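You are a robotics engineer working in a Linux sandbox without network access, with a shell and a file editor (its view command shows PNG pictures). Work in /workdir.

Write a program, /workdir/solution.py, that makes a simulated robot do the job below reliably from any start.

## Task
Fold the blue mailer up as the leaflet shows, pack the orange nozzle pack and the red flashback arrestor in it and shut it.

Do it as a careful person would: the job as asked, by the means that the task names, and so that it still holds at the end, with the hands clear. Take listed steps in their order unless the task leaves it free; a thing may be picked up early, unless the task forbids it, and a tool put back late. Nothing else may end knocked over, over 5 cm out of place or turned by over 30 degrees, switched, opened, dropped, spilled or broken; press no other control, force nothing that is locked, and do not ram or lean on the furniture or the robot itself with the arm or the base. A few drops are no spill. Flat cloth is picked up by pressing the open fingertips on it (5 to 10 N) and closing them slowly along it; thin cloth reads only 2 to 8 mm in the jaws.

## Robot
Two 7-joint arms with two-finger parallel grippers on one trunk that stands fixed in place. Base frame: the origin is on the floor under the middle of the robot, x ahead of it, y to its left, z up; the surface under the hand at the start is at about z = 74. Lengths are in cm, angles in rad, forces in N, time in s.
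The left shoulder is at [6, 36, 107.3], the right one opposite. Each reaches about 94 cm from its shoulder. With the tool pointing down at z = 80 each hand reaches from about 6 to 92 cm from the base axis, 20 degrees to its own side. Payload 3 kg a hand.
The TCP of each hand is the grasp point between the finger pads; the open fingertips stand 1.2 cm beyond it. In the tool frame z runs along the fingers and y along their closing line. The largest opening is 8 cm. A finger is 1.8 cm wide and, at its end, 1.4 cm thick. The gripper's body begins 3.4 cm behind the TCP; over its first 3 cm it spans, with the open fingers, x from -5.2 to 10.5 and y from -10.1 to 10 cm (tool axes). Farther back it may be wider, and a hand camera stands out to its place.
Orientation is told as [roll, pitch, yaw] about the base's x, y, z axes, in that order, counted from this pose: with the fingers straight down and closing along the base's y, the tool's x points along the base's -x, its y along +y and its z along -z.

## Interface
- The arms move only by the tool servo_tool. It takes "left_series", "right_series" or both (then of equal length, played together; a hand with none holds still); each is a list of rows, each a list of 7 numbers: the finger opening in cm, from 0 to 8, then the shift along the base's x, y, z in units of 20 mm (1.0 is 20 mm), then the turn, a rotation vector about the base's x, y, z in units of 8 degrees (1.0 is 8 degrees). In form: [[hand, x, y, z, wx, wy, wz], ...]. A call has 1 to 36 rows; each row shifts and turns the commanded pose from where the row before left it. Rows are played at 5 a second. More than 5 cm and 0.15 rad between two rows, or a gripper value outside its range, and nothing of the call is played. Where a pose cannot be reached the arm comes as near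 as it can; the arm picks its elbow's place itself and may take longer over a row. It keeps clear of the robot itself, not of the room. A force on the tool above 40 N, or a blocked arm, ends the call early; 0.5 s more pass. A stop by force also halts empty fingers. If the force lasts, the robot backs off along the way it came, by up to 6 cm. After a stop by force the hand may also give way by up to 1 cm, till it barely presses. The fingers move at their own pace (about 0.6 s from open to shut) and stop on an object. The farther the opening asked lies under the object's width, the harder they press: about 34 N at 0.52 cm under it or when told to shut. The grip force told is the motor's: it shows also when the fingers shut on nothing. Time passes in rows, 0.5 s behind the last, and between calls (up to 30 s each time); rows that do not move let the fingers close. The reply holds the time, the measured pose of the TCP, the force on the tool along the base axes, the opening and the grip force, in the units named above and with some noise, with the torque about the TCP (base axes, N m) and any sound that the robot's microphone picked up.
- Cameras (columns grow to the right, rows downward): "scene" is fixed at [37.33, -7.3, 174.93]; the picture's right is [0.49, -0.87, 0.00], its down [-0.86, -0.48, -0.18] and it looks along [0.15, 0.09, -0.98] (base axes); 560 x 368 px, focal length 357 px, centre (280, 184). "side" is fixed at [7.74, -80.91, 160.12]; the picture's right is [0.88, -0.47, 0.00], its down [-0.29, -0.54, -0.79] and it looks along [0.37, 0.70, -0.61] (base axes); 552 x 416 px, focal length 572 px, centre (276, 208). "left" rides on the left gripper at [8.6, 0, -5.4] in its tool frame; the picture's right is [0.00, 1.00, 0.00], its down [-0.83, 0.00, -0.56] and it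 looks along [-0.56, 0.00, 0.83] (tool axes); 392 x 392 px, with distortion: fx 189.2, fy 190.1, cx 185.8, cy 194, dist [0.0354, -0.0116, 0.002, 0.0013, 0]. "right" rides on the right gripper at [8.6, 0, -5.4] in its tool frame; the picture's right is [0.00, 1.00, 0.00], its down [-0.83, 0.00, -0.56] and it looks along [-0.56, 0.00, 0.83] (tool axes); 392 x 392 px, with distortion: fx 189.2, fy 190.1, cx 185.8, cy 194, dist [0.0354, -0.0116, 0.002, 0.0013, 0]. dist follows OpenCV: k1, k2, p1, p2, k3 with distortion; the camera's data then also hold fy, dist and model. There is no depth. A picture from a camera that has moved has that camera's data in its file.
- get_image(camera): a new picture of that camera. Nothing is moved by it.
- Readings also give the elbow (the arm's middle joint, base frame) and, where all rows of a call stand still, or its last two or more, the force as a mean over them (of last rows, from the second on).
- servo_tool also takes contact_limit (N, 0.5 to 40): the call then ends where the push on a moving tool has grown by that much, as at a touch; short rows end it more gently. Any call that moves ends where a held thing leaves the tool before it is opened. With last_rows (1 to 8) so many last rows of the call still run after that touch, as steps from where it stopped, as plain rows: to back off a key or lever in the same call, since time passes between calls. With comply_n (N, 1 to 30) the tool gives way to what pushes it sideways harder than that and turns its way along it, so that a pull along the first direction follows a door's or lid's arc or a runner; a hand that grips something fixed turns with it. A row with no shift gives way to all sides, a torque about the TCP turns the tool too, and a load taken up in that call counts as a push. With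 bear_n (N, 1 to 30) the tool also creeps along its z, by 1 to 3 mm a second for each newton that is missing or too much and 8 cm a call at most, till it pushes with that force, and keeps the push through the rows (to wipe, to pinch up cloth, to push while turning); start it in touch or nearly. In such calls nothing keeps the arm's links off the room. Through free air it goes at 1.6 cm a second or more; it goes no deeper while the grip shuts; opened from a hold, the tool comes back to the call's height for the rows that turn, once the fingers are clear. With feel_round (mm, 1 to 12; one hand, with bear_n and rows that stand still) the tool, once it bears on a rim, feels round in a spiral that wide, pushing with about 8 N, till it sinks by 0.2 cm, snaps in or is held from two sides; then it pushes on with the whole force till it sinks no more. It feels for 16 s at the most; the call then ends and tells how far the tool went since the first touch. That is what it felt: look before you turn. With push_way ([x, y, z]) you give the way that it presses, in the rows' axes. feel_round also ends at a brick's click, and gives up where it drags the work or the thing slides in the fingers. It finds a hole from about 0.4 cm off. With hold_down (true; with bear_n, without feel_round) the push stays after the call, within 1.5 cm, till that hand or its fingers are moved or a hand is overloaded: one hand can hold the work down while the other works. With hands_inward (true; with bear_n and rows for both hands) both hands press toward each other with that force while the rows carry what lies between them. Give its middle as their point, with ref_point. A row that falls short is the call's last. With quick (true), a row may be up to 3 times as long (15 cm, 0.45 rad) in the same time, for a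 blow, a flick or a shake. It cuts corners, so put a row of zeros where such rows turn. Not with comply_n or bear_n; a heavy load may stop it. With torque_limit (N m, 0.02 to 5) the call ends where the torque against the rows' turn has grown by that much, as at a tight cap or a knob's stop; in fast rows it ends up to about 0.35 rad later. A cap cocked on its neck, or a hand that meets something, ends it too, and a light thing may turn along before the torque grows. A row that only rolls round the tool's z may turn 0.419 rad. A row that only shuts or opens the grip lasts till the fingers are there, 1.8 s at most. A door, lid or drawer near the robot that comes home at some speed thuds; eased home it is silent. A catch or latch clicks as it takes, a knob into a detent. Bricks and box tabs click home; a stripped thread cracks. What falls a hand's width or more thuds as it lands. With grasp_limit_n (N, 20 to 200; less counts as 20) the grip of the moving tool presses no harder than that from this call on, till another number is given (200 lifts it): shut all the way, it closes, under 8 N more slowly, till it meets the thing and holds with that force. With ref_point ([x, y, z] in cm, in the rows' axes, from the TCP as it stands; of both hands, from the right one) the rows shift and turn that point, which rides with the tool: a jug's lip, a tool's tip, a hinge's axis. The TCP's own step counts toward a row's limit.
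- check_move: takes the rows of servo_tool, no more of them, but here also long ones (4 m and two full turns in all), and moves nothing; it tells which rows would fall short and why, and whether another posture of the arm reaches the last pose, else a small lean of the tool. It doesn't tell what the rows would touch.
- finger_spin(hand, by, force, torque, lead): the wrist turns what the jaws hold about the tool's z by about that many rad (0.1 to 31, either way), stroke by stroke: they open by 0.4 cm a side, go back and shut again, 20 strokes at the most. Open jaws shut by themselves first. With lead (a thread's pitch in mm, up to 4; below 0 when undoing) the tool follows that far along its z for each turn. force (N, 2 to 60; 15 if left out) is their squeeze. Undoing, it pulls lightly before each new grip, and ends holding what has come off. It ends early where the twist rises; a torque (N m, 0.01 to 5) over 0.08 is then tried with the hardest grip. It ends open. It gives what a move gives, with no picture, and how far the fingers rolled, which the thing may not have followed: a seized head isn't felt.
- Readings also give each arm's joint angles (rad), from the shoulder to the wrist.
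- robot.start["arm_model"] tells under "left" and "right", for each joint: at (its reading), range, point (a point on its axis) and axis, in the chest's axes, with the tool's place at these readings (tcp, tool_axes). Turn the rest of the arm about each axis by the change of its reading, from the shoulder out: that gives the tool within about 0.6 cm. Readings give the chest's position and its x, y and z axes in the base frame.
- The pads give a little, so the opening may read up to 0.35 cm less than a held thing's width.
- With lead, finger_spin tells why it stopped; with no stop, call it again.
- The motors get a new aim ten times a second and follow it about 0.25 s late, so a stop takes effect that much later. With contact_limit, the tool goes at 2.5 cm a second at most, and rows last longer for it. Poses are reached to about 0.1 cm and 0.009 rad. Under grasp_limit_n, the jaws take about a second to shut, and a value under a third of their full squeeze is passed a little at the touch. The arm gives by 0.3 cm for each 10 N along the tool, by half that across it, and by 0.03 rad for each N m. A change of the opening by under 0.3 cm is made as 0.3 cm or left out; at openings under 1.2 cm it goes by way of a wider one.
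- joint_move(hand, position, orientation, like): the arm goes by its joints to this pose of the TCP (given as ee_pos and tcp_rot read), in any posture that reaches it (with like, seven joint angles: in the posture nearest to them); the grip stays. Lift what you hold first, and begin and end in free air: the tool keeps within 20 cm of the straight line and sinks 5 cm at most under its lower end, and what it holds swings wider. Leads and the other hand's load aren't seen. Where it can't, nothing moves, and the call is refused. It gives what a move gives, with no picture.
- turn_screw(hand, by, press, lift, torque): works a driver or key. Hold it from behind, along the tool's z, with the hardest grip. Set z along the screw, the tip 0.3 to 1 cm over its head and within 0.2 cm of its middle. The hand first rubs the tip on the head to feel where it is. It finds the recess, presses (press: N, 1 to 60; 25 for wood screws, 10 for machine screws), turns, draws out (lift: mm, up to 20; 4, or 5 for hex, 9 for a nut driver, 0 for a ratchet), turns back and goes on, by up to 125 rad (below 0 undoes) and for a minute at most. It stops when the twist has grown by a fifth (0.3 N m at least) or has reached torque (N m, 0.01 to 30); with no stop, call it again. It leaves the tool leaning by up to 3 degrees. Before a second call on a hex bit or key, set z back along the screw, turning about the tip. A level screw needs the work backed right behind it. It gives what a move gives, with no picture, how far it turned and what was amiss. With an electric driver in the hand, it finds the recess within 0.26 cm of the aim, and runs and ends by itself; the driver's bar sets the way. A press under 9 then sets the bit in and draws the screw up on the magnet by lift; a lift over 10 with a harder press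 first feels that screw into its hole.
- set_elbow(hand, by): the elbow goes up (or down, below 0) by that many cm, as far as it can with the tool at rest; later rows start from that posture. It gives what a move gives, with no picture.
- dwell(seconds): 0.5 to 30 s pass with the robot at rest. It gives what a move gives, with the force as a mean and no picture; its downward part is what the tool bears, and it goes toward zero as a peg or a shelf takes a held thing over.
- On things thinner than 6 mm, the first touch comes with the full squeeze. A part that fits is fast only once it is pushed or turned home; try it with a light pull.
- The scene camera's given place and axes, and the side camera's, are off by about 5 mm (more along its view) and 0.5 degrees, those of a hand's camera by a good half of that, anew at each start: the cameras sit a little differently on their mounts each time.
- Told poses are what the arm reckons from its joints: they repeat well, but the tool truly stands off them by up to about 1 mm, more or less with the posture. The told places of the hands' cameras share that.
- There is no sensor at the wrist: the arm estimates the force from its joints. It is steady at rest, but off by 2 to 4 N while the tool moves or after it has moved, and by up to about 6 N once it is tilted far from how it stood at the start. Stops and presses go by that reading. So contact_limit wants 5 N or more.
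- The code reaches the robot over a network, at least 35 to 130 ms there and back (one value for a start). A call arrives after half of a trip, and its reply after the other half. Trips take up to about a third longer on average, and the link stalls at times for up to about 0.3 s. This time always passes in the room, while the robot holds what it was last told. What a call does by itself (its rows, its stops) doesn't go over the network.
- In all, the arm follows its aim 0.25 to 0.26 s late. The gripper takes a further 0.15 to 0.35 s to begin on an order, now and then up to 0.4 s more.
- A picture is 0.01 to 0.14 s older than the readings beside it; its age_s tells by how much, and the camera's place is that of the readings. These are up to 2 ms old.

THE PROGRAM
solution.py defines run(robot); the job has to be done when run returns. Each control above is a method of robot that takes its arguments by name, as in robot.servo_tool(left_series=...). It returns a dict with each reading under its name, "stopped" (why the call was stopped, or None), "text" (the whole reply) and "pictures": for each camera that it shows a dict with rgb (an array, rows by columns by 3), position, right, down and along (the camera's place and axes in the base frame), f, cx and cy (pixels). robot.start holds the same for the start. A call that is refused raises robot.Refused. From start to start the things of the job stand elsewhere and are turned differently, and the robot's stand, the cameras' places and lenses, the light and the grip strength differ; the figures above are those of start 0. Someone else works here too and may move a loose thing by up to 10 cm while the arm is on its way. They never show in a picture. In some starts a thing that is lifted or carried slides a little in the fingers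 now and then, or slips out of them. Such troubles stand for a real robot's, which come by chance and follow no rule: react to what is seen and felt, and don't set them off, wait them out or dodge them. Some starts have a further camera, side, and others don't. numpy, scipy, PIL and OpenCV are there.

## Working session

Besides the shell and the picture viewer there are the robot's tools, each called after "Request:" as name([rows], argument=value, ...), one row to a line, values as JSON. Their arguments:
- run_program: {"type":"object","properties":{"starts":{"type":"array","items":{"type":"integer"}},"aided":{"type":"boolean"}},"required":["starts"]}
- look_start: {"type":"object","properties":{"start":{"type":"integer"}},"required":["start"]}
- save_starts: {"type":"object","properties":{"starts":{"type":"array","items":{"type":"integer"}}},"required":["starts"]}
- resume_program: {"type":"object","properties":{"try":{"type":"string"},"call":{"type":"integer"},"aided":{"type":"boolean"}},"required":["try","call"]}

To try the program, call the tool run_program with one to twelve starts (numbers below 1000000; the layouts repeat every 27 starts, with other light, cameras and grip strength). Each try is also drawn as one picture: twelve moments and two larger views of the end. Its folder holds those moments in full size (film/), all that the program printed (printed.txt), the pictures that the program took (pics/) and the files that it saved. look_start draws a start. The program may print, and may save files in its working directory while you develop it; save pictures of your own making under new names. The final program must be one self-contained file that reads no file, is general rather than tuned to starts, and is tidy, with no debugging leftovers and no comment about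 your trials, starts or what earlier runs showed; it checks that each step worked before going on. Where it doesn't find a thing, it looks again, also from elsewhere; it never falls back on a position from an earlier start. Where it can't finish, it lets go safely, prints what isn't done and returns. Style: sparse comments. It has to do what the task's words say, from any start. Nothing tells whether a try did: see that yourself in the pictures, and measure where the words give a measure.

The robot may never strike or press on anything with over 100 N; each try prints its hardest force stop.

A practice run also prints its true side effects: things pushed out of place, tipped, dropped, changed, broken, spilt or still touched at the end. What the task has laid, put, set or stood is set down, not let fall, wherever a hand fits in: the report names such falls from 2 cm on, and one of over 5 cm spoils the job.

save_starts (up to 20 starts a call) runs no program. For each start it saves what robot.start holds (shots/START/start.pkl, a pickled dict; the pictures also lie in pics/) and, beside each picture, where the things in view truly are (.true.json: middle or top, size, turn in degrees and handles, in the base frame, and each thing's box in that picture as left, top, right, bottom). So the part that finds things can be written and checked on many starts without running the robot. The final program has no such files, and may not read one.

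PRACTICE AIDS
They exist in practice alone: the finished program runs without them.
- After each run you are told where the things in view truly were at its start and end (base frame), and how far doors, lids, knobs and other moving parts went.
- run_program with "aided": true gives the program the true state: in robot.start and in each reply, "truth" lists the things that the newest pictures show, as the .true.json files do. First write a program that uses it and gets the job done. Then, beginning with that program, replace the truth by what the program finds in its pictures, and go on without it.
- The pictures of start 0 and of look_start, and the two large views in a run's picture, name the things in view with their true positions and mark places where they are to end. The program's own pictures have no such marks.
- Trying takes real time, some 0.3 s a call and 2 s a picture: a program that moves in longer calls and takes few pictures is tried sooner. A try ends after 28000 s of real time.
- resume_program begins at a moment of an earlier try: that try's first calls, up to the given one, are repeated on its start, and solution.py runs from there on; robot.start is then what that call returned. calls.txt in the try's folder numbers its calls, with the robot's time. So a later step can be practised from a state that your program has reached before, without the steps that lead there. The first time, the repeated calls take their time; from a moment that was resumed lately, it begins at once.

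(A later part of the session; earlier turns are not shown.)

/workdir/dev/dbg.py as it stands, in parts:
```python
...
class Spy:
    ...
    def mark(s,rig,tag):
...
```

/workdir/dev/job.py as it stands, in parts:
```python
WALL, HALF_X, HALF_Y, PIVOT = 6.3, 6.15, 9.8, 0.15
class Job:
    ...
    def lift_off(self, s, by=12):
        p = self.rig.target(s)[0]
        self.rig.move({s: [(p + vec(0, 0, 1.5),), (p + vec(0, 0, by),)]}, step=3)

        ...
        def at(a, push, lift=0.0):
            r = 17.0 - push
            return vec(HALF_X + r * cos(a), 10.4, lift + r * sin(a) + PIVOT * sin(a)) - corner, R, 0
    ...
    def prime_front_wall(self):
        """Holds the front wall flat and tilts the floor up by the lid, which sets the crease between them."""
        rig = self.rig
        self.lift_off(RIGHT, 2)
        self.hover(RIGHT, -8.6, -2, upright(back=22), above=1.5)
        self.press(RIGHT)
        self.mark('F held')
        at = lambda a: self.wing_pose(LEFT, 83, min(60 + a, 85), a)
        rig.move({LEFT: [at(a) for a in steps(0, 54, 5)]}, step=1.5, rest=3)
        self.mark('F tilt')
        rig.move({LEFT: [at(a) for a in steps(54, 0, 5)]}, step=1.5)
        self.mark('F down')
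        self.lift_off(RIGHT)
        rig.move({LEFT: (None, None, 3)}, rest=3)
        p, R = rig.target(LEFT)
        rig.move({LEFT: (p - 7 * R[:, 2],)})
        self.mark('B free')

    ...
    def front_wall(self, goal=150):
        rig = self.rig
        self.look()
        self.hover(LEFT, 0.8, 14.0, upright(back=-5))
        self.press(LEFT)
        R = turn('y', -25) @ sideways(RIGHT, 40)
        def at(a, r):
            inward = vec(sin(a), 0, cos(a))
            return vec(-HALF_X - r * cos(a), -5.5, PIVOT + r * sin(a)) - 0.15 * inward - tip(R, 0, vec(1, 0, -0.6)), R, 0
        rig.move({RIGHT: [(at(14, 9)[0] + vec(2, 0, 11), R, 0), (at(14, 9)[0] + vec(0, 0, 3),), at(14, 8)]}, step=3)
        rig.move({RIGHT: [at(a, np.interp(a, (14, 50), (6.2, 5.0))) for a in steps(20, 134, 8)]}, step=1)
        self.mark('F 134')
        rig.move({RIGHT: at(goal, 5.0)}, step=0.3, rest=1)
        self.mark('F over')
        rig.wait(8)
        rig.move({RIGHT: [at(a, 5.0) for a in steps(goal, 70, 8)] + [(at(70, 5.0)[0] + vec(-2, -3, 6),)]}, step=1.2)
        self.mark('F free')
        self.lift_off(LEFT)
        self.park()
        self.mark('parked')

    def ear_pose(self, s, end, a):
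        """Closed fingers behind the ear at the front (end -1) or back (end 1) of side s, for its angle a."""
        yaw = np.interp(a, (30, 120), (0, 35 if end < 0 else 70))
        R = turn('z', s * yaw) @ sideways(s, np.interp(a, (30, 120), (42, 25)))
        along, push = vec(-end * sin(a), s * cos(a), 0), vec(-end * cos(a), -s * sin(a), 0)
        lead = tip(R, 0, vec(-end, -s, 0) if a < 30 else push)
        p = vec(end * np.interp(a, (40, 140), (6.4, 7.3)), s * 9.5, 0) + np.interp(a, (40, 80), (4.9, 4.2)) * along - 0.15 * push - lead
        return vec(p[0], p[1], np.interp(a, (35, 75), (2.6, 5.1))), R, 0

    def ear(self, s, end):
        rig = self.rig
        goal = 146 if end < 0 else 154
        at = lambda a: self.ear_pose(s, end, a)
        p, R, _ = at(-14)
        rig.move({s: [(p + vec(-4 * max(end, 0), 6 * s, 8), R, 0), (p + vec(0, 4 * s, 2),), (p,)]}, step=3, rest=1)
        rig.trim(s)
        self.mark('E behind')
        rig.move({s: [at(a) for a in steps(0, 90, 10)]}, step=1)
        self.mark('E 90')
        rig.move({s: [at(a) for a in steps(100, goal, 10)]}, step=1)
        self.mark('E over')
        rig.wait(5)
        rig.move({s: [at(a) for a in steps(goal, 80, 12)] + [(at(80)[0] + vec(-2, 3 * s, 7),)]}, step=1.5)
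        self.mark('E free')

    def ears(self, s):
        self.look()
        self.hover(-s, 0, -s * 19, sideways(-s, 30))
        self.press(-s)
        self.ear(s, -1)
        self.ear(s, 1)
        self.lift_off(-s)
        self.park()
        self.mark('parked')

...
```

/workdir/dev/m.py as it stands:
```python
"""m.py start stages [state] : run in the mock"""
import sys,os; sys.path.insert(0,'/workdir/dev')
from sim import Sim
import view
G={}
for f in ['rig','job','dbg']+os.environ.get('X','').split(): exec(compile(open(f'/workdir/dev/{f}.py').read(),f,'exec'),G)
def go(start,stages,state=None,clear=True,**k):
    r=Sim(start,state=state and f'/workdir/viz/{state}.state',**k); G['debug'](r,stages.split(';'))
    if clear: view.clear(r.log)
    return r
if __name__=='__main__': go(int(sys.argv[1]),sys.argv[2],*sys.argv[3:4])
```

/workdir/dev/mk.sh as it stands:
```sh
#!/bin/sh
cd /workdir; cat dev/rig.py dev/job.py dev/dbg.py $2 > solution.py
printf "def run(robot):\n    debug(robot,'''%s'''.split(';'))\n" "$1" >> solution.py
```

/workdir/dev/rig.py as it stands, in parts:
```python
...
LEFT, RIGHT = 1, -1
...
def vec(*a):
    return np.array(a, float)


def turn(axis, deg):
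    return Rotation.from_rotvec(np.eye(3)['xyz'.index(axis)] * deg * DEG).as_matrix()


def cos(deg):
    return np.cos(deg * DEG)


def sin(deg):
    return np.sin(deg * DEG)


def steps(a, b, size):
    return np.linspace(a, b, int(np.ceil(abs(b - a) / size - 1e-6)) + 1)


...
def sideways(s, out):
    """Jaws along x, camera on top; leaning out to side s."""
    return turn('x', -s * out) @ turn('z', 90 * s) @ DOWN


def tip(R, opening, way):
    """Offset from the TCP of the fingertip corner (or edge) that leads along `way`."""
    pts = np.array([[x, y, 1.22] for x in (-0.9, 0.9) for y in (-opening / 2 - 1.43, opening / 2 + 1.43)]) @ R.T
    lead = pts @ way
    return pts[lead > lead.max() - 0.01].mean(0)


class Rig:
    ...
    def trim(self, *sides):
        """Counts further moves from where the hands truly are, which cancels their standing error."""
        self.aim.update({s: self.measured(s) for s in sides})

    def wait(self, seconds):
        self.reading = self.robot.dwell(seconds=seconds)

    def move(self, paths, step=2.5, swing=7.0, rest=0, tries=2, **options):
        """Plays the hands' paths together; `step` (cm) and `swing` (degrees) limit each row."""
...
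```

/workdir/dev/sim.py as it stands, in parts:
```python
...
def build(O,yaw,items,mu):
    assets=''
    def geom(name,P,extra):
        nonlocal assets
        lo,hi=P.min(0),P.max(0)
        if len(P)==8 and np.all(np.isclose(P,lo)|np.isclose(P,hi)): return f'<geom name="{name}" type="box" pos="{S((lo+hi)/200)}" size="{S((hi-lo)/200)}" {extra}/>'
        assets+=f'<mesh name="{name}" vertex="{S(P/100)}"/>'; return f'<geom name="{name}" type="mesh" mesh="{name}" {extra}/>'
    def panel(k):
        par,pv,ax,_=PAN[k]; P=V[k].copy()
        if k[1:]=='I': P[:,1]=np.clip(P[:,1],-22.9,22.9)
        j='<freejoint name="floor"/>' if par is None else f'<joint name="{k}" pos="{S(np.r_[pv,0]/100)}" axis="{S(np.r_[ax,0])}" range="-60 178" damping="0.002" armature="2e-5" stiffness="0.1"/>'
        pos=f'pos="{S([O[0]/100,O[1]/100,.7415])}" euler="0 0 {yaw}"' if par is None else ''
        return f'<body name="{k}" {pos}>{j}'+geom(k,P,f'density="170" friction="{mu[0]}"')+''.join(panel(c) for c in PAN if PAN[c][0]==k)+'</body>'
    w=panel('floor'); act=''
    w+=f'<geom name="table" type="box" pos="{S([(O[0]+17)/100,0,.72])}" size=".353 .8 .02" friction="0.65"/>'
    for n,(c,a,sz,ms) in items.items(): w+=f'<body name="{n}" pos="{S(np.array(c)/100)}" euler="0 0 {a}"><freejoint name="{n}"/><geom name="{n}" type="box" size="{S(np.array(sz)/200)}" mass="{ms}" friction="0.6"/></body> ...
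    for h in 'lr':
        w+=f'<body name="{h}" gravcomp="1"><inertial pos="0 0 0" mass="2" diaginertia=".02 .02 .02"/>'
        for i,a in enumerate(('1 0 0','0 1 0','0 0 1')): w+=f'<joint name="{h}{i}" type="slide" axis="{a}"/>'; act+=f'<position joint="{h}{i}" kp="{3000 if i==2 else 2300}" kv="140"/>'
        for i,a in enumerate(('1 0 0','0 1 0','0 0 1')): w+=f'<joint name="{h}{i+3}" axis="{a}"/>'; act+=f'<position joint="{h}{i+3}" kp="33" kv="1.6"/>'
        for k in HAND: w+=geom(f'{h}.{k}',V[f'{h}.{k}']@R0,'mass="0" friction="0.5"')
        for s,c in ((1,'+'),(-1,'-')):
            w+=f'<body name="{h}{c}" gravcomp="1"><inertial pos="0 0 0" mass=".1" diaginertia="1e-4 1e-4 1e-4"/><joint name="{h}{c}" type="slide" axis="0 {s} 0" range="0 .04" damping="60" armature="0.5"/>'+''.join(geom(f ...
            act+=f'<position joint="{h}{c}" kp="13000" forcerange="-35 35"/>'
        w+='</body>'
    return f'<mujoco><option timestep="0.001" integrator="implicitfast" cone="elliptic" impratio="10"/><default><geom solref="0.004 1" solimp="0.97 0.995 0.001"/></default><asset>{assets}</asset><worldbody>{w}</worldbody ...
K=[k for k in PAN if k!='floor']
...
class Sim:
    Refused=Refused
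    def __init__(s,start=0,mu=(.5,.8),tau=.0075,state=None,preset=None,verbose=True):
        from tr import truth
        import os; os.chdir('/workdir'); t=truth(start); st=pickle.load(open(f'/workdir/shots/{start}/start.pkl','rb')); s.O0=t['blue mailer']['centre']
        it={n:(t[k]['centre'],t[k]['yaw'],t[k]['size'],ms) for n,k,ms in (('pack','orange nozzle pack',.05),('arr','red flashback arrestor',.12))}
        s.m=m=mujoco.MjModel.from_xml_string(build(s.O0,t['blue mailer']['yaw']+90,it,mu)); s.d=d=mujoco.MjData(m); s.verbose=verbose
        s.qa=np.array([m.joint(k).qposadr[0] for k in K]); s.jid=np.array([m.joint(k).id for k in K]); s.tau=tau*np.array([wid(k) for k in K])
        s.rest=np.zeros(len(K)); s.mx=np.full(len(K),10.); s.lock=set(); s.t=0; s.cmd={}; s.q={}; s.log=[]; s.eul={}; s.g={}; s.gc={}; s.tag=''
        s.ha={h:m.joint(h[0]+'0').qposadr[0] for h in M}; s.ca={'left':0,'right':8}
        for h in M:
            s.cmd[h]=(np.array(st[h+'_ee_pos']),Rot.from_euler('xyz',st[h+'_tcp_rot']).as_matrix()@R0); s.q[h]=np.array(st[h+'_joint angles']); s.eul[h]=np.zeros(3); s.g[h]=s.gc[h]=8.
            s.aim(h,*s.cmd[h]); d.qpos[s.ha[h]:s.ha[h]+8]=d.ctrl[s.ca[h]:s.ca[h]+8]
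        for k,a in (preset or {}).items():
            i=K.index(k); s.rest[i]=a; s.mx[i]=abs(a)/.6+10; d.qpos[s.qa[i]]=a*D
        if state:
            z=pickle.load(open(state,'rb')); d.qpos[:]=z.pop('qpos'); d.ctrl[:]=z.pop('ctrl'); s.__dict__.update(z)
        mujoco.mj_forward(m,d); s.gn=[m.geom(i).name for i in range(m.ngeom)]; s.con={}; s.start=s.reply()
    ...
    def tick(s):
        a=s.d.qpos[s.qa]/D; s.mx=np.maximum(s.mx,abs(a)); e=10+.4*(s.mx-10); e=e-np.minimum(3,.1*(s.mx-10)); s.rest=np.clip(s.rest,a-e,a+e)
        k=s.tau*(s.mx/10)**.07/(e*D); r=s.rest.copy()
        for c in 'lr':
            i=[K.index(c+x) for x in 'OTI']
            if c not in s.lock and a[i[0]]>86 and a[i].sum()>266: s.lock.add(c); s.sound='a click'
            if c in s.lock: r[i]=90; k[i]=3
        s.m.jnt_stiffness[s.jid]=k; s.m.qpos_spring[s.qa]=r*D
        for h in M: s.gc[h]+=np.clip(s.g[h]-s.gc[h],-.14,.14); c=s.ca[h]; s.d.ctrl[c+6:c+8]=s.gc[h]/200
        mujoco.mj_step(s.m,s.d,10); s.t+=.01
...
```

Request:
run_program(starts=[0], aided=true)

```text
start 0: the program ran to its end; ended at 214 s after 68 calls; force stops 2, the hardest at 40 N; side effects: none; picture: runs/029_start0/film.png
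truly, at the start (base frame, cm): blue mailer middle [47.5, 8.0, 74.1], turned -90.0 degrees; orange nozzle pack middle [52.2, 41.3, 74.9], turned 89.0 degrees; blue mailer inside top [47.9, 8.0, 74.3], turned -90.0 degrees; red flashback arrestor middle [57.6, -24.7, 75.0], turned -64.0 degrees; blue mailer left inner wall middle [47.5, 27.9, 74.1], turned to 0.0 degrees (shut 90.0, open 0.0); blue mailer left wall top middle [47.5, 24.5, 74.1], turned to 0.0 degrees (shut 90.0, open 0.0); blue mailer right wall top middle [47.5, -8.5, 74.1], turned to 0.0 degrees (shut 90.0, open 0.0); blue mailer right outer wall middle [47.5, -5.0, 74.1], turned to 0.0 degrees (shut 90.0, open 0.0); blue mailer right inner wall middle [47.5, -11.9, 74.1], turned to 0.0 degrees (shut 90.0, open 0.0); blue mailer left outer wall middle [47.5, 21.0, 74.1], turned to 0.0 degrees (shut 90.0, open 0.0); blue mailer left front ear middle [38.3, 20.3, 74.1], turned to -0.0 degrees (shut 90.0, open 0.0); blue mailer right back ear middle [56.7, -4.2, 74.1], turned to 0.0 degrees (shut 90.0, open 0.0); blue mailer right front ear middle [38.3, -4.2, 74.1], turned to -0.0 degrees (shut 90.0, open 0.0); blue mailer left back ear middle [56.7, 20.3, 74.1], turned to 0.0 degrees (shut 90.0, open 0.0); blue mailer back wall middle [56.8, 8.0, 74.1], turned to -0.0 degrees (shut 90.0, open 0.0); blue mailer front wall middle [38.2, 8.0, 74.1], turned to 0.0 degrees (shut 90.0, open 0.0)
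truly, at the end (base frame, cm): blue mailer middle [50.3, 7.8, 74.2], turned -97.0 degrees; orange nozzle pack middle [52.2, 41.3, 74.9], turned 89.0 degrees; blue mailer inside top [50.7, 7.8, 74.3], turned -97.0 degrees; red flashback arrestor middle [57.6, -24.7, 75.0], turned -64.0 degrees; blue mailer right inner wall middle [47.8, -12.0, 74.2], turned to 0.5 degrees (shut 90.0, open 0.0); blue mailer left inner wall middle [52.8, 27.6, 74.2], turned to 0.4 degrees (shut 90.0, open 0.0); blue mailer left front ear middle [42.8, 21.1, 74.8], turned to 1.0 degrees (shut 90.0, open 0.0); blue mailer left wall top middle [52.3, 24.2, 74.2], turned to -0.4 degrees (shut 90.0, open 0.0); blue mailer right wall top middle [48.3, -8.5, 74.2], turned to 0.5 degrees (shut 90.0, open 0.0); blue mailer right lid wing middle [63.2, -4.9, 83.0], turned to -0.0 degrees (shut 90.0, open 0.0); blue mailer right back ear middle [55.5, -5.0, 77.3], turned to 22.6 degrees (shut 90.0, open 0.0); blue mailer left back ear middle [57.6, 18.3, 77.8], turned to 47.9 degrees (shut 90.0, open 0.0); blue mailer left outer wall middle [51.9, 20.7, 74.2], turned to 0.0 degrees (shut 90.0, open 0.0); blue mailer right outer wall middle [48.7, -5.1, 74.2], turned to -0.1 degrees (shut 90.0, open 0.0); blue mailer left lid wing middle [65.9, 17.0, 83.0], turned to -1.2 degrees (shut 90.0, open 0.0); blue mailer right front ear middle [39.8, -3.2, 74.8], turned to 1.2 degrees (shut 90.0, open 0.0)
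truly, parts that move: blue mailer left inner wall turns from 90 (shut) to 0 (open) degrees: 0 at the start, 0 to 0.7 on the way, 0.4 at the end; blue mailer left wall top turns from 90 (shut) to 0 (open) degrees: 0 at the start, -0.6 to 0 on the way, -0.4 at the end; blue mailer right wall top turns from 90 (shut) to 0 (open) degrees: 0 at the start, -0.4 to 0.8 on the way, 0.5 at the end; blue mailer right outer wall turns from 90 (shut) to 0 (open) degrees: 0 at the start, -2.2 to 0.8 on the way, -0.1 at the end; blue mailer right inner wall turns from 90 (shut) to 0 (open) degrees: 0 at the start, 0 to 0.9 on the way, 0.5 at the end; blue mailer left outer wall turns from 90 (shut) to 0 (open) degrees: 0 at the start, 0 to 0.8 on the way, 0 at the end; blue mailer left front ear turns from 90 (shut) to 0 (open) degrees: -0 at the start, -0 to 1.3 on the way, 1 at the end; blue mailer right back ear turns from 90 (shut) to 0 (open) degrees: 0 at the start, -14.7 to 45.7 on the way, 22.6 at the end
[6] height 0.24 re-0.01,-0.01,0.58  @47.5,8.0,-0.1 y0
[7] height 0.06 
[8] B push le0.25,0.26,0.13 re-0.09,0.01,0.58  @47.4,8.1,-0.1 y1
[9] B 56 le0.17,0.19,0.11 B=45 Lid=14 lW=8
[10] B rest B=10 lW=1
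[12] B under le-0.09,0.12,-0.02 Lid=-1 @47.4,8.1,-0.1 y0
[13] B scoop le-0.12,0.01,-0.02 re-0.14,0.05,0.57 B=58 Lid=9 lW=7 @47.2,8.1,-0.1 y1
[14] B grip B=62 lW=-0
[15] B 135 le-0.24,-0.12,0.29 B=133 Lid=-38
[16] B over le-0.23,-0.13,0.51 B=146 Lid=-51 lBe=-25
[18] B back le-0.16,0.07,0.00 B=82 Lid=-23 lBe=-15 rBe=-15 @47.3,8.1,-0.1 y1
[21] F held re-0.02,-0.02,0.56 
[22] F tilt re-0.01,0.07,0.60 F=51 Lid=-48 @44.9,8.2,4.8 y1 t52
[23] F down le-0.13,0.11,0.04 re0.09,0.09,0.58 F=0 Lid=-24 @47.4,8.2,-0.1 y1
[26] B free le-0.15,0.07,-0.05 F=11 @47.4,8.1,-0.1 y1
[27] parked le-0.22,0.01,-0.15 F=11? B=82? Lid=-24? lBe=-15 rBe=-15
== done back_wall calls 27
[31] F 134 le0.02,-0.02,0.60 
[32] F over 
[34] F free re0.08,-0.14,-0.08  @47.5,8.1,-0.1 y1
[36] parked F=10? B=81? Lid=-24? lBe=-15 rBe=-15 @47.5,8.1,0.0 y1
== done front_wall calls 36
[39] E behind re0.06,-0.04,0.54 
[40] E 90 
[41] E over 
[43] E free 
[44] E behind B=79
  NOTE stopped in row 5 (right hand): the force on the tool passed its limit at 40 N (the readings are from after the
[47] E 90 le-0.03,0.19,0.18 re0.18,-0.24,0.55 B=59 lBe=55 rBe=-13 rO=-2 @47.8,6.7,0.0 y0 t1
[48] E over le-0.09,0.07,0.24 re0.25,-0.07,0.56 B=67 lBe=85 rO=-0 @50.1,6.4,0.0 y-7
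[50] E free lBe=48
[52] parked F=10? B=67? Lid=-24? lBe=48 rBe=-12 @50.0,6.4,0.0 y-7
== done ears(1) calls 52
[55] E behind le0.05,0.02,0.54 B=68? Lid=-26?
[56] E 90 
[57] E over 
[59] E free 
[60] E behind le0.12,0.14,0.56  @50.1,6.6,0.0 y-7
  NOTE stopped in row 5 (left hand): the force on the tool passed its limit at 40 N (the readings are from after the 
[63] E 90 le0.26,0.21,0.56 re0.03,-0.27,0.17 B=55 rBe=46 @50.4,7.9,-0.1 y-7
[64] E over re0.16,-0.10,0.06 B=60 rBe=23 @50.4,7.9,0.0 y-7
[66] E free 
[68] parked le0.17,0.04,-0.06 re0.18,-0.05,-0.07 F=11? B=60? Lid=-26? lBe=48 rBe=23 @50.3,7.8,0.0 y-7
== done ears(-1) calls 68
```

```bash
cd /workdir; python3 - <<'EOF'
s=open('dev/job.py').read()
s=s.replace('''steps(54, 0, 5)]}, step=1.5)
        self.mark('F down')
        self.lift_off(RIGHT)
''','''steps(54, 20, 5)]}, step=1.5)
        self.lift_off(RIGHT, 4)
        rig.move({LEFT: [at(a) for a in steps(20, 0, 5)]}, step=1.0)
        self.mark('F down')
        self.lift_off(RIGHT, 8)
''')
s=s.replace('''        rig.move({s: [at(a) for a in steps(0, 90, 10)]}, step=1)
        self.mark('E 90')
''','''        for a in steps(0, 90, 10):
            rig.move({s: at(a)}, step=0.5)
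            self.mark('E %d' % a)
''')
open('dev/job.py','w').write(s)
s=open('dev/sim.py').read()
s=s.replace("s.rest=np.clip(s.rest,a-e,a+e)","s.rest=np.clip(s.rest,a-np.where(s.rest>=0,e,10),a+np.where(s.rest>0,10,e))")
s=s.replace("k=s.tau*(s.mx/10)**.07/(e*D)","k=s.tau*(s.mx/10)**.07/(np.where((a-s.rest)*s.rest>=0,e,10)*D)")
open('dev/sim.py','w').write(s)
EOF
sh dev/mk.sh 'back_wall;front_wall;ears(1)'
```

```text
(no output)
```

Request:
run_program(starts=[0], aided=true)

```text
start 0: the program ran to its end; ended at 176 s after 72 calls; force stops 1, the hardest at 40 N; side effects: none; picture: runs/030_start0/film.png
truly, at the start (base frame, cm): blue mailer middle [47.5, 8.0, 74.1], turned -90.0 degrees; orange nozzle pack middle [52.2, 41.3, 74.9], turned 89.0 degrees; blue mailer inside top [47.9, 8.0, 74.3], turned -90.0 degrees; red flashback arrestor middle [57.6, -24.7, 75.0], turned -64.0 degrees; blue mailer left inner wall middle [47.5, 27.9, 74.1], turned to 0.0 degrees (shut 90.0, open 0.0); blue mailer left wall top middle [47.5, 24.5, 74.1], turned to 0.0 degrees (shut 90.0, open 0.0); blue mailer right wall top middle [47.5, -8.5, 74.1], turned to 0.0 degrees (shut 90.0, open 0.0); blue mailer right outer wall middle [47.5, -5.0, 74.1], turned to 0.0 degrees (shut 90.0, open 0.0); blue mailer right inner wall middle [47.5, -11.9, 74.1], turned to 0.0 degrees (shut 90.0, open 0.0); blue mailer left outer wall middle [47.5, 21.0, 74.1], turned to 0.0 degrees (shut 90.0, open 0.0); blue mailer left front ear middle [38.3, 20.3, 74.1], turned to -0.0 degrees (shut 90.0, open 0.0); blue mailer right back ear middle [56.7, -4.2, 74.1], turned to 0.0 degrees (shut 90.0, open 0.0); blue mailer right front ear middle [38.3, -4.2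, 74.1], turned to -0.0 degrees (shut 90.0, open 0.0); blue mailer left back ear middle [56.7, 20.3, 74.1], turned to 0.0 degrees (shut 90.0, open 0.0); blue mailer back wall middle [56.8, 8.0, 74.1], turned to -0.0 degrees (shut 90.0, open 0.0); blue mailer front wall middle [38.2, 8.0, 74.1], turned to 0.0 degrees (shut 90.0, open 0.0)
truly, at the end (base frame, cm): blue mailer middle [49.1, 7.3, 74.2], turned -84.0 degrees; orange nozzle pack middle [52.2, 41.3, 74.9], turned 89.0 degrees; blue mailer inside top [49.5, 7.3, 74.3], turned -84.0 degrees; red flashback arrestor middle [57.6, -24.7, 75.0], turned -64.0 degrees; blue mailer left lid wing middle [59.3, 19.5, 85.0], turned to -1.1 degrees (shut 90.0, open 0.0); blue mailer right front ear middle [43.1, -5.7, 76.9], turned to 0.0 degrees (shut 90.0, open 0.0); blue mailer right lid wing middle [61.6, -2.5, 85.1], turned to -0.0 degrees (shut 90.0, open 0.0); blue mailer left inner wall middle [47.1, 27.1, 74.2], turned to 0.1 degrees (shut 90.0, open 0.0); blue mailer right inner wall middle [51.2, -12.5, 74.2], turned to 0.3 degrees (shut 90.0, open 0.0); blue mailer right wall top middle [50.9, -9.1, 74.2], turned to -0.3 degrees (shut 90.0, open 0.0); blue mailer left wall top middle [47.4, 23.7, 74.2], turned to -0.1 degrees (shut 90.0, open 0.0); blue mailer left front ear middle [43.3, 16.4, 78.0], turned to 85.8 degrees (shut 90.0, open 0.0); blue mailer left back ear middle [55.2, 20.2, 77.0], turned to -12.8 degrees (shut 90.0, open 0.0); blue mailer right outer wall middle [50.5, -5.6, 74.2], turned to 0.0 degrees (shut 90.0, open 0.0); blue mailer right back ear middle [57.9, -4.0, 76.9], turned to -14.6 degrees (shut 90.0, open 0.0); blue mailer left outer wall middle [47.8, 20.2, 74.2], turned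 to 0.3 degrees (shut 90.0, open 0.0)
truly, parts that move: blue mailer left inner wall turns from 90 (shut) to 0 (open) degrees: 0 at the start, 0 to 0.2 on the way, 0.1 at the end; blue mailer left wall top turns from 90 (shut) to 0 (open) degrees: 0 at the start, -0.2 to 0 on the way, -0.1 at the end; blue mailer right wall top turns from 90 (shut) to 0 (open) degrees: 0 at the start, -0.6 to 2.2 on the way, -0.3 at the end; blue mailer right outer wall turns from 90 (shut) to 0 (open) degrees: 0 at the start, -7.7 to 2 on the way, 0 at the end; blue mailer right inner wall turns from 90 (shut) to 0 (open) degrees: 0 at the start, 0 to 3.5 on the way, 0.3 at the end; blue mailer left outer wall turns from 90 (shut) to 0 (open) degrees: 0 at the start, 0 to 2 on the way, 0.3 at the end; blue mailer left front ear turns from 90 (shut) to 0 (open) degrees: -0 at the start, -0 to 148.4 on the way, 85.8 at the end; blue mailer right back ear turns from 90 (shut) to 0 (open) degrees: 0 at the start, -14.7 to 0 on the way, -14.6 at the end
[6] height 0.24 re-0.01,-0.01,0.58  @47.5,8.0,-0.1 y0
[7] height 0.06 
[8] B push le0.25,0.26,0.13 re-0.09,0.01,0.58  @47.4,8.1,-0.1 y1
[9] B 56 le0.17,0.19,0.11 B=45 Lid=14 lW=8
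[10] B rest B=10 lW=1
[12] B under le-0.09,0.12,-0.02 Lid=-1 @47.4,8.1,-0.1 y0
[13] B scoop le-0.12,0.01,-0.02 re-0.14,0.05,0.57 B=58 Lid=9 lW=7 @47.2,8.1,-0.1 y1
[14] B grip B=62 lW=-0
[15] B 135 le-0.24,-0.12,0.29 B=133 Lid=-38
[16] B over le-0.23,-0.13,0.51 B=146 Lid=-51 lBe=-25
[18] B back le-0.16,0.07,0.00 B=82 Lid=-23 lBe=-15 rBe=-15 @47.3,8.1,-0.1 y1
[21] F held re-0.02,-0.02,0.56 
[22] F tilt re-0.01,0.07,0.60 F=51 Lid=-48 @44.9,8.2,4.8 y1 t52
[25] F down le-0.13,0.06,0.07 F=18 B=85 Lid=-25 @47.5,8.1,0.0 y1
[28] B free le-0.15,-0.00,-0.02 B=82 @47.5,8.1,-0.1 y1
[29] parked le-0.20,-0.01,-0.10 F=18? B=82? Lid=-25? lBe=-15 rBe=-15
== done back_wall calls 29
[33] F 134 le0.30,-0.02,0.59 re0.04,-0.03,0.18 F=108 B=79 @49.3,8.3,-0.1 y6
[34] F over re0.13,-0.00,0.19 F=128
[36] F free re0.13,-0.13,-0.11 F=75 @49.2,8.3,-0.1 y6
[38] parked F=75? B=79? Lid=-25? lBe=-15 rBe=-15 @49.2,8.3,0.0 y6
== done front_wall calls 38
[41] E behind re0.05,-0.04,0.57 
[42] E 0 lFe=4
[43] E 10 lFe=11 @49.3,8.3,0.0 y6
[44] E 20 lFe=17
[45] E 30 F=78 lFe=28 @49.3,8.3,-0.1 y6
[46] E 40 lFe=38 @49.4,8.3,0.0 y6
[47] E 50 F=74 lFe=49 @49.4,8.3,0.1 y6 t1
[48] E 60 F=71 lFe=58 rO=2 @49.4,8.3,0.3 y6 t2
[49] E 70 F=67 lFe=68 @49.4,8.3,0.4 y6 t2
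[50] E 80 F=80 lFe=76 @49.4,8.3,0.3 y5 t2
[51] E 90 F=77 lFe=88 @49.4,8.3,0.2 y5 t1
[52] E over F=69 lFe=148 rO=-0 @49.4,8.3,-0.1 y5
[54] E free lFe=86 @49.4,8.3,0.0 y5
[55] E behind re0.12,-0.09,0.57 lBe=-18 @49.4,8.2,-0.1 y6
[56] E 0 le0.15,0.26,0.25 re0.13,-0.21,0.56 lBe=-5 lO=2 rO=-8 rT=2 rI=4 @49.3,8.0,0.3 y6 t2
  NOTE stopped in row 2 (right hand): the force on the tool passed its limit at 40 N (the readings are from after the
[59] E 10 lBe=-13 lO=0 rO=-0 rT=-0 rI=0 @49.2,7.2,0.0 y6
[60] E 20 
[61] E 30 
[62] E 40 
[63] E 50 B=77
[64] E 60 
[65] E 70 
[66] E 80 
[67] E 90 le-0.03,0.12,0.00 
[68] E over  @49.2,7.2,-0.1 y6
[70] E free  @49.2,7.2,0.0 y6
[72] parked le0.10,-0.00,-0.02 re-0.01,0.15,-0.02 F=69? B=77? Lid=-25? lFe=86 lBe=-13 rBe=-15 @49.1,7.3,0.0 y6
== done ears(1) calls 72
```

```bash
cd /workdir; python3 - <<'EOF'
s=open('dev/job.py').read()
s=s.replace("min(60 + a, 85)","min(60 + a, 80)").replace("steps(0, 54, 5)","steps(0, 62, 5)").replace("steps(54, 20, 5)","steps(62, 32, 5)").replace("steps(20, 0, 5)]}, step=1.0)","steps(32, 0, 5)]}, step=1.0)")
s=s.replace('''step=1.5, rest=3)
        self.mark('F tilt')
''','''step=1.5, rest=3)
        self.mark('F tilt')
        rig.wait(4)
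''')
a=s.index("        R = turn('y', -25) @ sideways(RIGHT, 40)"); b=s.index("        self.mark('F free')")
s=s[:a]+'''        def at(a, r=5.0):
            R = turn('z', np.interp(a, (60, 130), (-45, -20))) @ sideways(RIGHT, np.interp(a, (60, 130), (50, 40)))
            inward = vec(sin(a), 0, cos(a))
            return vec(-HALF_X - r * cos(a), -4.5, PIVOT + r * sin(a)) - 0.15 * inward - tip(R, 0, vec(1, 0, cos(a) + 0.1)), R, 0
        p, R, _ = at(18)
        p[2] = 0.3 - tip(R, 0, vec(0, 0, -1))[2]
        rig.move({RIGHT: [(p + vec(-1, 0, 12), R, 0), (p + vec(-3.2, 0, 4),), (p + vec(-3.2, 0, 0.6),)]}, step=3, rest=1)
        rig.trim(RIGHT)
        rig.move({RIGHT: [(p + vec(-2.5, 0, 0),), (p + vec(-0.6, 0, 0),)]}, step=0.4)
        self.mark('F under')
        rig.move({RIGHT: [at(a, np.interp(a, (24, 60), (5.7, 5.0))) for a in steps(24, 70, 8)]}, step=0.6)
        self.mark('F 70')
        rig.move({RIGHT: [at(a) for a in steps(78, 134, 8)]}, step=1)
        self.mark('F 134')
        rig.move({RIGHT: at(goal)}, step=0.3, rest=1)
        self.mark('F over')
        rig.wait(8)
        rig.move({RIGHT: [at(a) for a in steps(goal, 70, 8)] + [(at(70)[0] + vec(-1, -3, 6),)]}, step=1.2)
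'''+s[b:]
s=s.replace('''        return vec(p[0], p[1], np.interp(a, (35, 75), (2.6, 5.1))), R, 0''','''        return vec(p[0], p[1], np.interp(a, (0, 70), (4.2, 4.9))), R, 0''')
s=s.replace("np.interp(a, (40, 140), (6.4, 7.3))","np.interp(a, (40, 140), (6.6, 7.0))").replace("(40, 80), (4.9, 4.2)","(40, 80), (4.5, 4.2)")
s=s.replace("p, R, _ = at(-14)","p, R, _ = at(-45 if end > 0 else -30)")
s=s.replace('''        for a in steps(0, 90, 10):
            rig.move({s: at(a)}, step=0.5)
''','''        for a in steps(0, 90, 30):
            rig.move({s: [at(a - 20), at(a - 10), at(a)]}, step=0.6)
''')
open('dev/job.py','w').write(s)
EOF
dev/mm 0 'back_wall;front_wall;ears(1);ears(-1)' | cut -c1-190 | tail -n +12; sh dev/mk.sh 'back_wall;front_wall;ears(1);ears(-1)'
```

```text
[21] F held  || r.tip+|F=9 r.tip-|F=9
[22] F tilt  || r.tip+|F=9 r.tip-|F=9
[26] F down  || r.tip+|F=9 r.tip-|F=9
[29] B free  || 
[30] parked B=8 Lid=29 lW=30 || 
== done back_wall calls 30
[34] F under le-0.00,0.00,0.59  || REACH|right=0.8 l.tip+|lI=8 l.tip-|floor=5 l.tip-|lO=4 r.tip+|F=1.4
[35] F 70  || l.tip+|lI=8 l.tip-|floor=5 l.tip-|lO=4 r.tip+|F=1.6
[36] F 134  || l.tip+|lI=8 l.tip-|floor=5 l.tip-|lO=4
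[37] F over  || l.tip+|lI=8 l.tip-|floor=5 l.tip-|lO=4
[39] F free  || l.tip+|lI=8 l.tip-|floor=5 l.tip-|lO=4
[41] parked B=8 Lid=29 lW=30 || 
== done front_wall calls 41
[44] E behind re-0.00,-0.00,0.58  || r.tip+|rI=9 r.tip-|rI=9
[45] E 0  || r.tip+|rI=9 r.tip-|rI=9
[46] E 30  || r.tip+|rI=9 r.tip-|rI=9
[47] E 60  || r.tip+|rI=9 r.tip-|rI=9
[48] E 90  || r.tip+|rI=9 r.tip-|rI=9
[49] E over  || r.tip+|rI=9 r.tip-|rI=9
[51] E free  || r.tip+|rI=9 r.tip-|rI=9
[52] E behind  || r.tip+|rI=9 r.tip-|rI=9
[53] E 0  || r.tip+|rI=9 r.tip-|rI=9
[54] E 30  || r.tip+|rI=9 r.tip-|rI=9
[55] E 60  || r.tip+|rI=9 r.tip-|rI=9
[56] E 90  || r.tip+|rI=9 r.tip-|rI=9
[57] E over  || r.tip+|rI=9 r.tip-|rI=9
[59] E free  || r.tip+|rI=9 r.tip-|rI=9
[61] parked B=8 Lid=29 lW=30 || 
== done ears(1) calls 61
[64] E behind le-0.00,0.00,0.58  || l.tip+|lI=9 l.tip-|lI=9
[65] E 0  || l.tip+|lI=9 l.tip-|lI=9
[66] E 30  || l.tip+|lI=9 l.tip-|lI=9
[67] E 60  || l.tip+|lI=9 l.tip-|lI=9
[68] E 90  || l.tip+|lI=9 l.tip-|lI=9
[69] E over  || l.tip+|lI=9 l.tip-|lI=9
[71] E free  || l.tip+|lI=9 l.tip-|lI=9
[72] E behind  || l.tip+|lI=9 l.tip-|lI=9
[73] E 0  || l.tip+|lI=9 l.tip-|lI=9
[74] E 30  || l.tip+|lI=9 l.tip-|lI=9
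[75] E 60  || l.tip+|lI=9 l.tip-|lI=9
[76] E 90  || l.tip+|lI=9 l.tip-|lI=9
[77] E over  || REACH|right=10 l.tip+|lI=9 l.tip-|lI=9
[79] E free  || REACH|right=10 l.tip+|lI=9 l.tip-|lI=9
[81] parked B=8 Lid=29 lW=30 || 
== done ears(-1) calls 81
  clr parked J|r2=0.0
  clr F under J|r5=0.0 r.blk|table=0.7
  clr F 70 J|r5=0.0 J|r2=0.0 r.blk|table=1.0
  clr F 134 J|r2=0.0
  clr F over J|r2=0.0
  clr F free J|r2=0.0
  clr E behind J|r2=0.0
  clr E 0 J|r2=0.0
  clr E 30 J|r2=0.0
  clr E 60 J|r2=0.0
  clr E 90 J|r2=0.0
  clr E over J|r2=0.0
  clr E free J|r2=0.0
```

```bash
cd /workdir; python3 - <<'EOF'
s=open('dev/sim.py').read()
a=s.index("        a=s.d.qpos[s.qa]/D; s.mx="); b=s.index("        for c in 'lr':\n            i=[K.index")
s=s[:a]+'''        a=s.d.qpos[s.qa]/D; s.rest=np.clip(s.rest,np.where(a>10,.62*(a-10),a-10),np.where(a<-10,.62*(a+10),a+10))
        k=s.tau/44/D; r=s.rest.copy()
'''+s[b:]
s=s.replace("mu=(.5,.8)","mu=(.5,1.0)").replace('impratio="10"','impratio="10" noslip_iterations="3"')
open('dev/sim.py','w').write(s)
s=open('dev/job.py').read()
a=s.index("    def ear_pose"); b=s.index("    def ears(")
s=s[:a]+'''    def ear_pose(self, s, end, a):
        """One finger behind the front (end -1) or back (end 1) ear of side s at its angle a; from 90 on, the other backs the wall."""
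        R = sideways(s, 60)
        r = np.interp(a, (20, 90, 130), (4.3, 3.8, 3.0))
        wall = HALF_X + np.interp(a, (90, 150), (0.4, 0.1))
        face = wall - r * sin(a) + 0.15 * cos(a)
        pad = face + 1.43 * np.interp(a, (80, 110), (1, 0))
        backing = wall + np.interp(a, (90, 150), (0.9, 0.15))
        opening = np.interp(a, (50, 80), (0, 1)) * max(backing - pad, 0)
        y = 9.5 + r * cos(a) + 0.15 * sin(a)
        return vec(end * (pad + opening / 2), s * (y + 1.51), 3.3), R, opening

    def ear(self, s, end, goal=165):
        rig = self.rig
        at = lambda a: self.ear_pose(s, end, a)
        p, R, _ = at(-38 if end > 0 else -28)
        rig.move({s: [(p + vec(0, 6 * s, 8), R, 0), (p + vec(0, 5 * s, 0.5),), (p,)]}, step=3, rest=1)
        rig.trim(s)
        self.mark('E behind')
        for b in (40, 90, 130, goal):
            rig.move({s: [at(a) for a in steps(b - (50 if b < 100 else 35), b, 10)]}, step=0.6, rest=2)
            self.mark('E %d' % b)
        rig.wait(3)
        rig.move({s: [at(a) for a in steps(goal, 80, 10)] + [(at(80)[0] + vec(0, 8 * s, 0),)]}, step=1)
        self.mark('E free')

'''+s[b:]
open('dev/job.py','w').write(s)
EOF
dev/mm 0 'back_wall;front_wall;ears(1);ears(-1)' | sed -E 's/[lr].tip[+-]\|(floor|rI|lI|F|lO)=[4-9]( |$)//g' | cut -c1-190 ; sh dev/mk.sh 'back_wall;front_wall;ears(1);ears(-1)'
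```

```text
[6] height 0.25 re0.00,0.00,0.59  @47.5,8.0,0.0 y0 || 
[7] height 0.09  || 
[8] B push le0.46,0.10,0.01  || l.tip+|lW=11 
[9] B 56 Lid=4 || l.tip+|lW=11 
[10] B rest  || 
[12] B under le0.05,0.26,0.02 Lid=-0 lW=6 @47.5,8.0,0.0 y-0 || l.tip-|lW=5 
[13] B scoop Lid=4 lW=-0 @47.5,8.0,0.0 y0 || l.tip-|lW=3 r.tip-|floor=10
[14] B grip  || 
[15] B 135  || 
[16] B over  || 
[18] B back  || 
[21] F held  || 
[22] F tilt  || 
[26] F down  || 
[29] B free  || 
[30] parked Lid=4 || 
== done back_wall calls 30
[34] F under le-0.00,0.00,0.59  || REACH|right=0.7 r.tip+|F=1.5
[35] F 70 le0.08,0.03,0.58 F=2 @47.6,8.0,0.0 y0 || 
[36] F 134  || 
[37] F over  || 
[39] F free  || 
[41] parked F=2 Lid=4 || 
== done front_wall calls 41
[44] E behind re-0.00,-0.00,0.58  || 
[45] E 40  || 
[46] E 90  || 
[47] E 130  || 
[48] E 165  || 
[50] E free  || 
[51] E behind  || 
[52] E 40  || 
[53] E 90  || 
[54] E 130  || 
[55] E 165  || 
[57] E free  || 
[59] parked F=2 Lid=4 || 
== done ears(1) calls 59
[62] E behind le-0.00,0.00,0.58  || 
[63] E 40  || 
[64] E 90  || 
[65] E 130  || 
[66] E 165  || 
[68] E free  || 
[69] E behind  || 
[70] E 40  || 
[71] E 90  || 
[72] E 130  || 
[73] E 165  || 
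[75] E free  || 
[77] parked F=2 Lid=4 || 
== done ears(-1) calls 77
  clr parked r.blk|zoneR=-1.0 l.blk|zoneL=-0.6 J|r2=0.0
  clr F under J|r5=0.0 r.blk|table=0.7
  clr F 70 J|r2=0.0 r.blk|table=1.0
  clr F 134 J|r2=0.0
  clr F over J|r2=0.0
  clr F free J|r2=0.0
  clr E behind r.blk|zoneR=-0.4 J|r2=0.0
  clr E 40 J|r2=0.0 r.blk|zoneR=0.5
  clr E 90 J|r2=0.0
  clr E 130 J|r2=0.0
  clr E 165 J|r2=0.0
  clr E free r.blk|zoneR=-1.0 l.blk|zoneL=-0.6 J|r2=0.0
```

```bash
cd /workdir; python3 - <<'EOF'
s=open('dev/job.py').read()
s=s.replace("[(p + vec(0, 6 * s, 8), R, 0), (p + vec(0, 5 * s, 0.5),), (p,)]","[(p + vec(0, 7 * s, 8), R, 0), (p + vec(0, 3.5 * s, 1.5),), (p,)]")
s=s.replace("[(at(80)[0] + vec(0, 8 * s, 0),)]","[(at(80)[0] + vec(0, 3 * s, 0),), (at(80)[0] + vec(0, 8 * s, 2.5),)]")
open('dev/job.py','w').write(s)
s=open('dev/m.py').read()
s=s.replace("    r=Sim(start,state=state","    if state and '=' in state: k['preset']=eval('dict(%s)'%state); state=None\n    r=Sim(start,state=state")
open('dev/m.py','w').write(s)
EOF
cat > dev/mm <<'EOF'
#!/bin/sh
cd /workdir; python3 dev/m.py "$@" | sed -E 's/ [lr]e-?0.0[0-9],-?0.0[0-9],0.[5-7][0-9]//; s/[lr].tip[+-]\|(floor|rI|lI)=([4-9]|10)( |$)//g' | cut -c1-220
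EOF
dev/mm 0 'front_wall;ears(1);ears(-1)' B=86,Lid=-22,lBe=-15,rBe=-15,F=20; sh dev/mk.sh 'back_wall;front_wall;ears(1);ears(-1)'
```

```text
[4] F under F=21 B=83 Lid=-25 lBe=-15 rBe=-15 @47.5,8.0,0.0 y0 || l.tip-|lO=4 r.tip+|F=0.3
[5] F 70 re-0.12,-0.00,0.04 F=68 || l.tip-|lO=4 r.body|rFe=0.9 r.tip+|F=2.1
[6] F 134 re-0.22,-0.11,0.04 F=131 lFe=-2 rFe=-2 @47.6,8.0,0.0 y0 || floor|lFe=5 floor|rFe=5 l.tip-|lO=4 lO|lFe=2.9 r.tip+|F=5 rO|rFe=2.9
[7] F over re-0.42,-0.12,0.46 F=141 lFe=-8 rFe=-8 || floor|lFe=75 floor|rFe=75 l.tip-|lO=4 lO|lFe=14 r.tip+|F=17 rO|rFe=14
[9] F free F=81 lFe=-0 rFe=-0 || floor|lFe=74 floor|rFe=74 l.tip-|lO=4 lO|lFe=14 r.body|rFe=1.3 r.tip+|F=17 rO|rFe=14
[11] parked F=81 B=83 Lid=-25 lBe=-15 rBe=-15 || 
== done front_wall calls 11
[14] E behind  || 
[15] E 40 F=84 lFe=39 || l.tip-|lFe=0.5 
[16] E 90 lFe=89 @47.6,8.0,0.1 y0 t1 || l.tip-|lFe=1.0 
[17] E 130 lFe=127 || l.tip-|lFe=1.8 
[18] E 165 F=88 lFe=163 @47.6,8.0,0.1 y0 || l.tip+|F=2.1 l.tip-|lFe=2.7 
[20] E free F=81 lFe=95 @47.6,8.0,0.0 y0 || l.tip+|F=2.5 l.tip-|lFe=2.4 
[21] E behind B=88 Lid=-28 lO=-2 lW=-9 @47.6,8.0,0.2 y0 t1 || l.cam|lW=2.0 
[22] E 40 B=86 Lid=-25 lBe=39 lO=0 lW=-0 @47.6,8.0,0.0 y0 || l.cam|lW=2.0 l.shank+|lBe=0.5 l.tip+|lBe=0.5 
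[23] E 90 lBe=90 @47.6,8.0,0.1 y0 || l.tip+|lBe=1.2 
[24] E 130 lBe=129 || l.tip+|lBe=1.8 
[25] E 165 B=89 lBe=164 @47.6,8.0,0.0 y0 || l.tip+|lBe=2.6 l.tip-|B=2.2 
[27] E free B=83 lBe=96 || l.body|lW=0.9 l.tip+|lBe=2.3 l.tip-|B=2.6 
[29] parked F=81 B=83 Lid=-25 lFe=95 lBe=96 rBe=-15 || 
== done ears(1) calls 29
[32] E behind  || 
[33] E 40 F=84 rFe=38 || r.tip+|rFe=0.5
[34] E 90 rFe=88 @47.6,8.1,0.1 y0 t1 || r.tip+|rFe=1.0
[35] E 130 rFe=126 || r.tip+|rFe=1.8
[36] E 165 F=88 rFe=163 @47.6,8.1,0.1 y0 || r.tip+|rFe=2.5 r.tip-|F=2.1
[38] E free F=81 rFe=95 @47.6,8.1,0.0 y0 || r.tip+|rFe=2.4 r.tip-|F=2.5
[39] E behind B=88 Lid=-28 rO=-2 rW=-9 @47.6,8.1,0.2 y0 t1 || r.cam|rW=7
[40] E 40 Lid=-25 rBe=38 rO=0 rW=-0 @47.6,8.1,0.0 y0 || r.cam|rW=1.9 r.shank-|rBe=0.4 r.tip-|rBe=0.6
[41] E 90 rBe=89 @47.6,8.1,0.1 y0 || r.tip-|rBe=1.0
[42] E 130 B=86 rBe=128 || r.tip-|rBe=2.4
[43] E 165 B=89 rBe=164 @47.6,8.1,0.0 y0 || r.tip+|B=2.0 r.tip-|rBe=2.9
[45] E free B=83 rBe=95 || r.tip+|B=2.7 r.tip-|rBe=2.3
[47] parked F=81 B=83 Lid=-25 lFe=95 lBe=96 rFe=95 rBe=95 || 
== done ears(-1) calls 47
  clr F under J|r5=0.0 r.blk|table=0.7
  clr F 70 J|r5=0.0 J|r2=0.0 r.blk|table=1.0
  clr F 134 J|r2=0.0
  clr F over J|r2=0.0
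  clr F free J|r2=0.0
  clr parked J|r2=0.0
  clr E behind J|r2=0.0
  clr E 40 J|r2=0.0
  clr E 90 J|r2=0.0
  clr E 130 J|r2=0.0
  clr E 165 J|r2=0.0
  clr E free J|r2=0.0
```

```bash
cd /workdir; python3 - <<'EOF'
s=open('dev/job.py').read()
s=s.replace("        R = sideways(s, 60)\n","        R = turn('y', np.interp(a, (-20, 40), (-15, 0)) if end > 0 else 0) @ sideways(s, 60)\n")
open('dev/job.py','w').write(s)
EOF
dev/mm 0 'ears(1)' B=86,Lid=-22,lBe=-15,rBe=-15,F=82 | sed -n 7,9p; sh dev/mk.sh 'back_wall;front_wall;ears(1);ears(-1)'
```

```text
[10] E behind  || 
[11] E 40 B=85 lBe=39 || l.tip+|lBe=0.7 
[12] E 90 B=86 lBe=89 @47.5,8.0,0.1 y0 || l.tip+|lBe=1.2 
```

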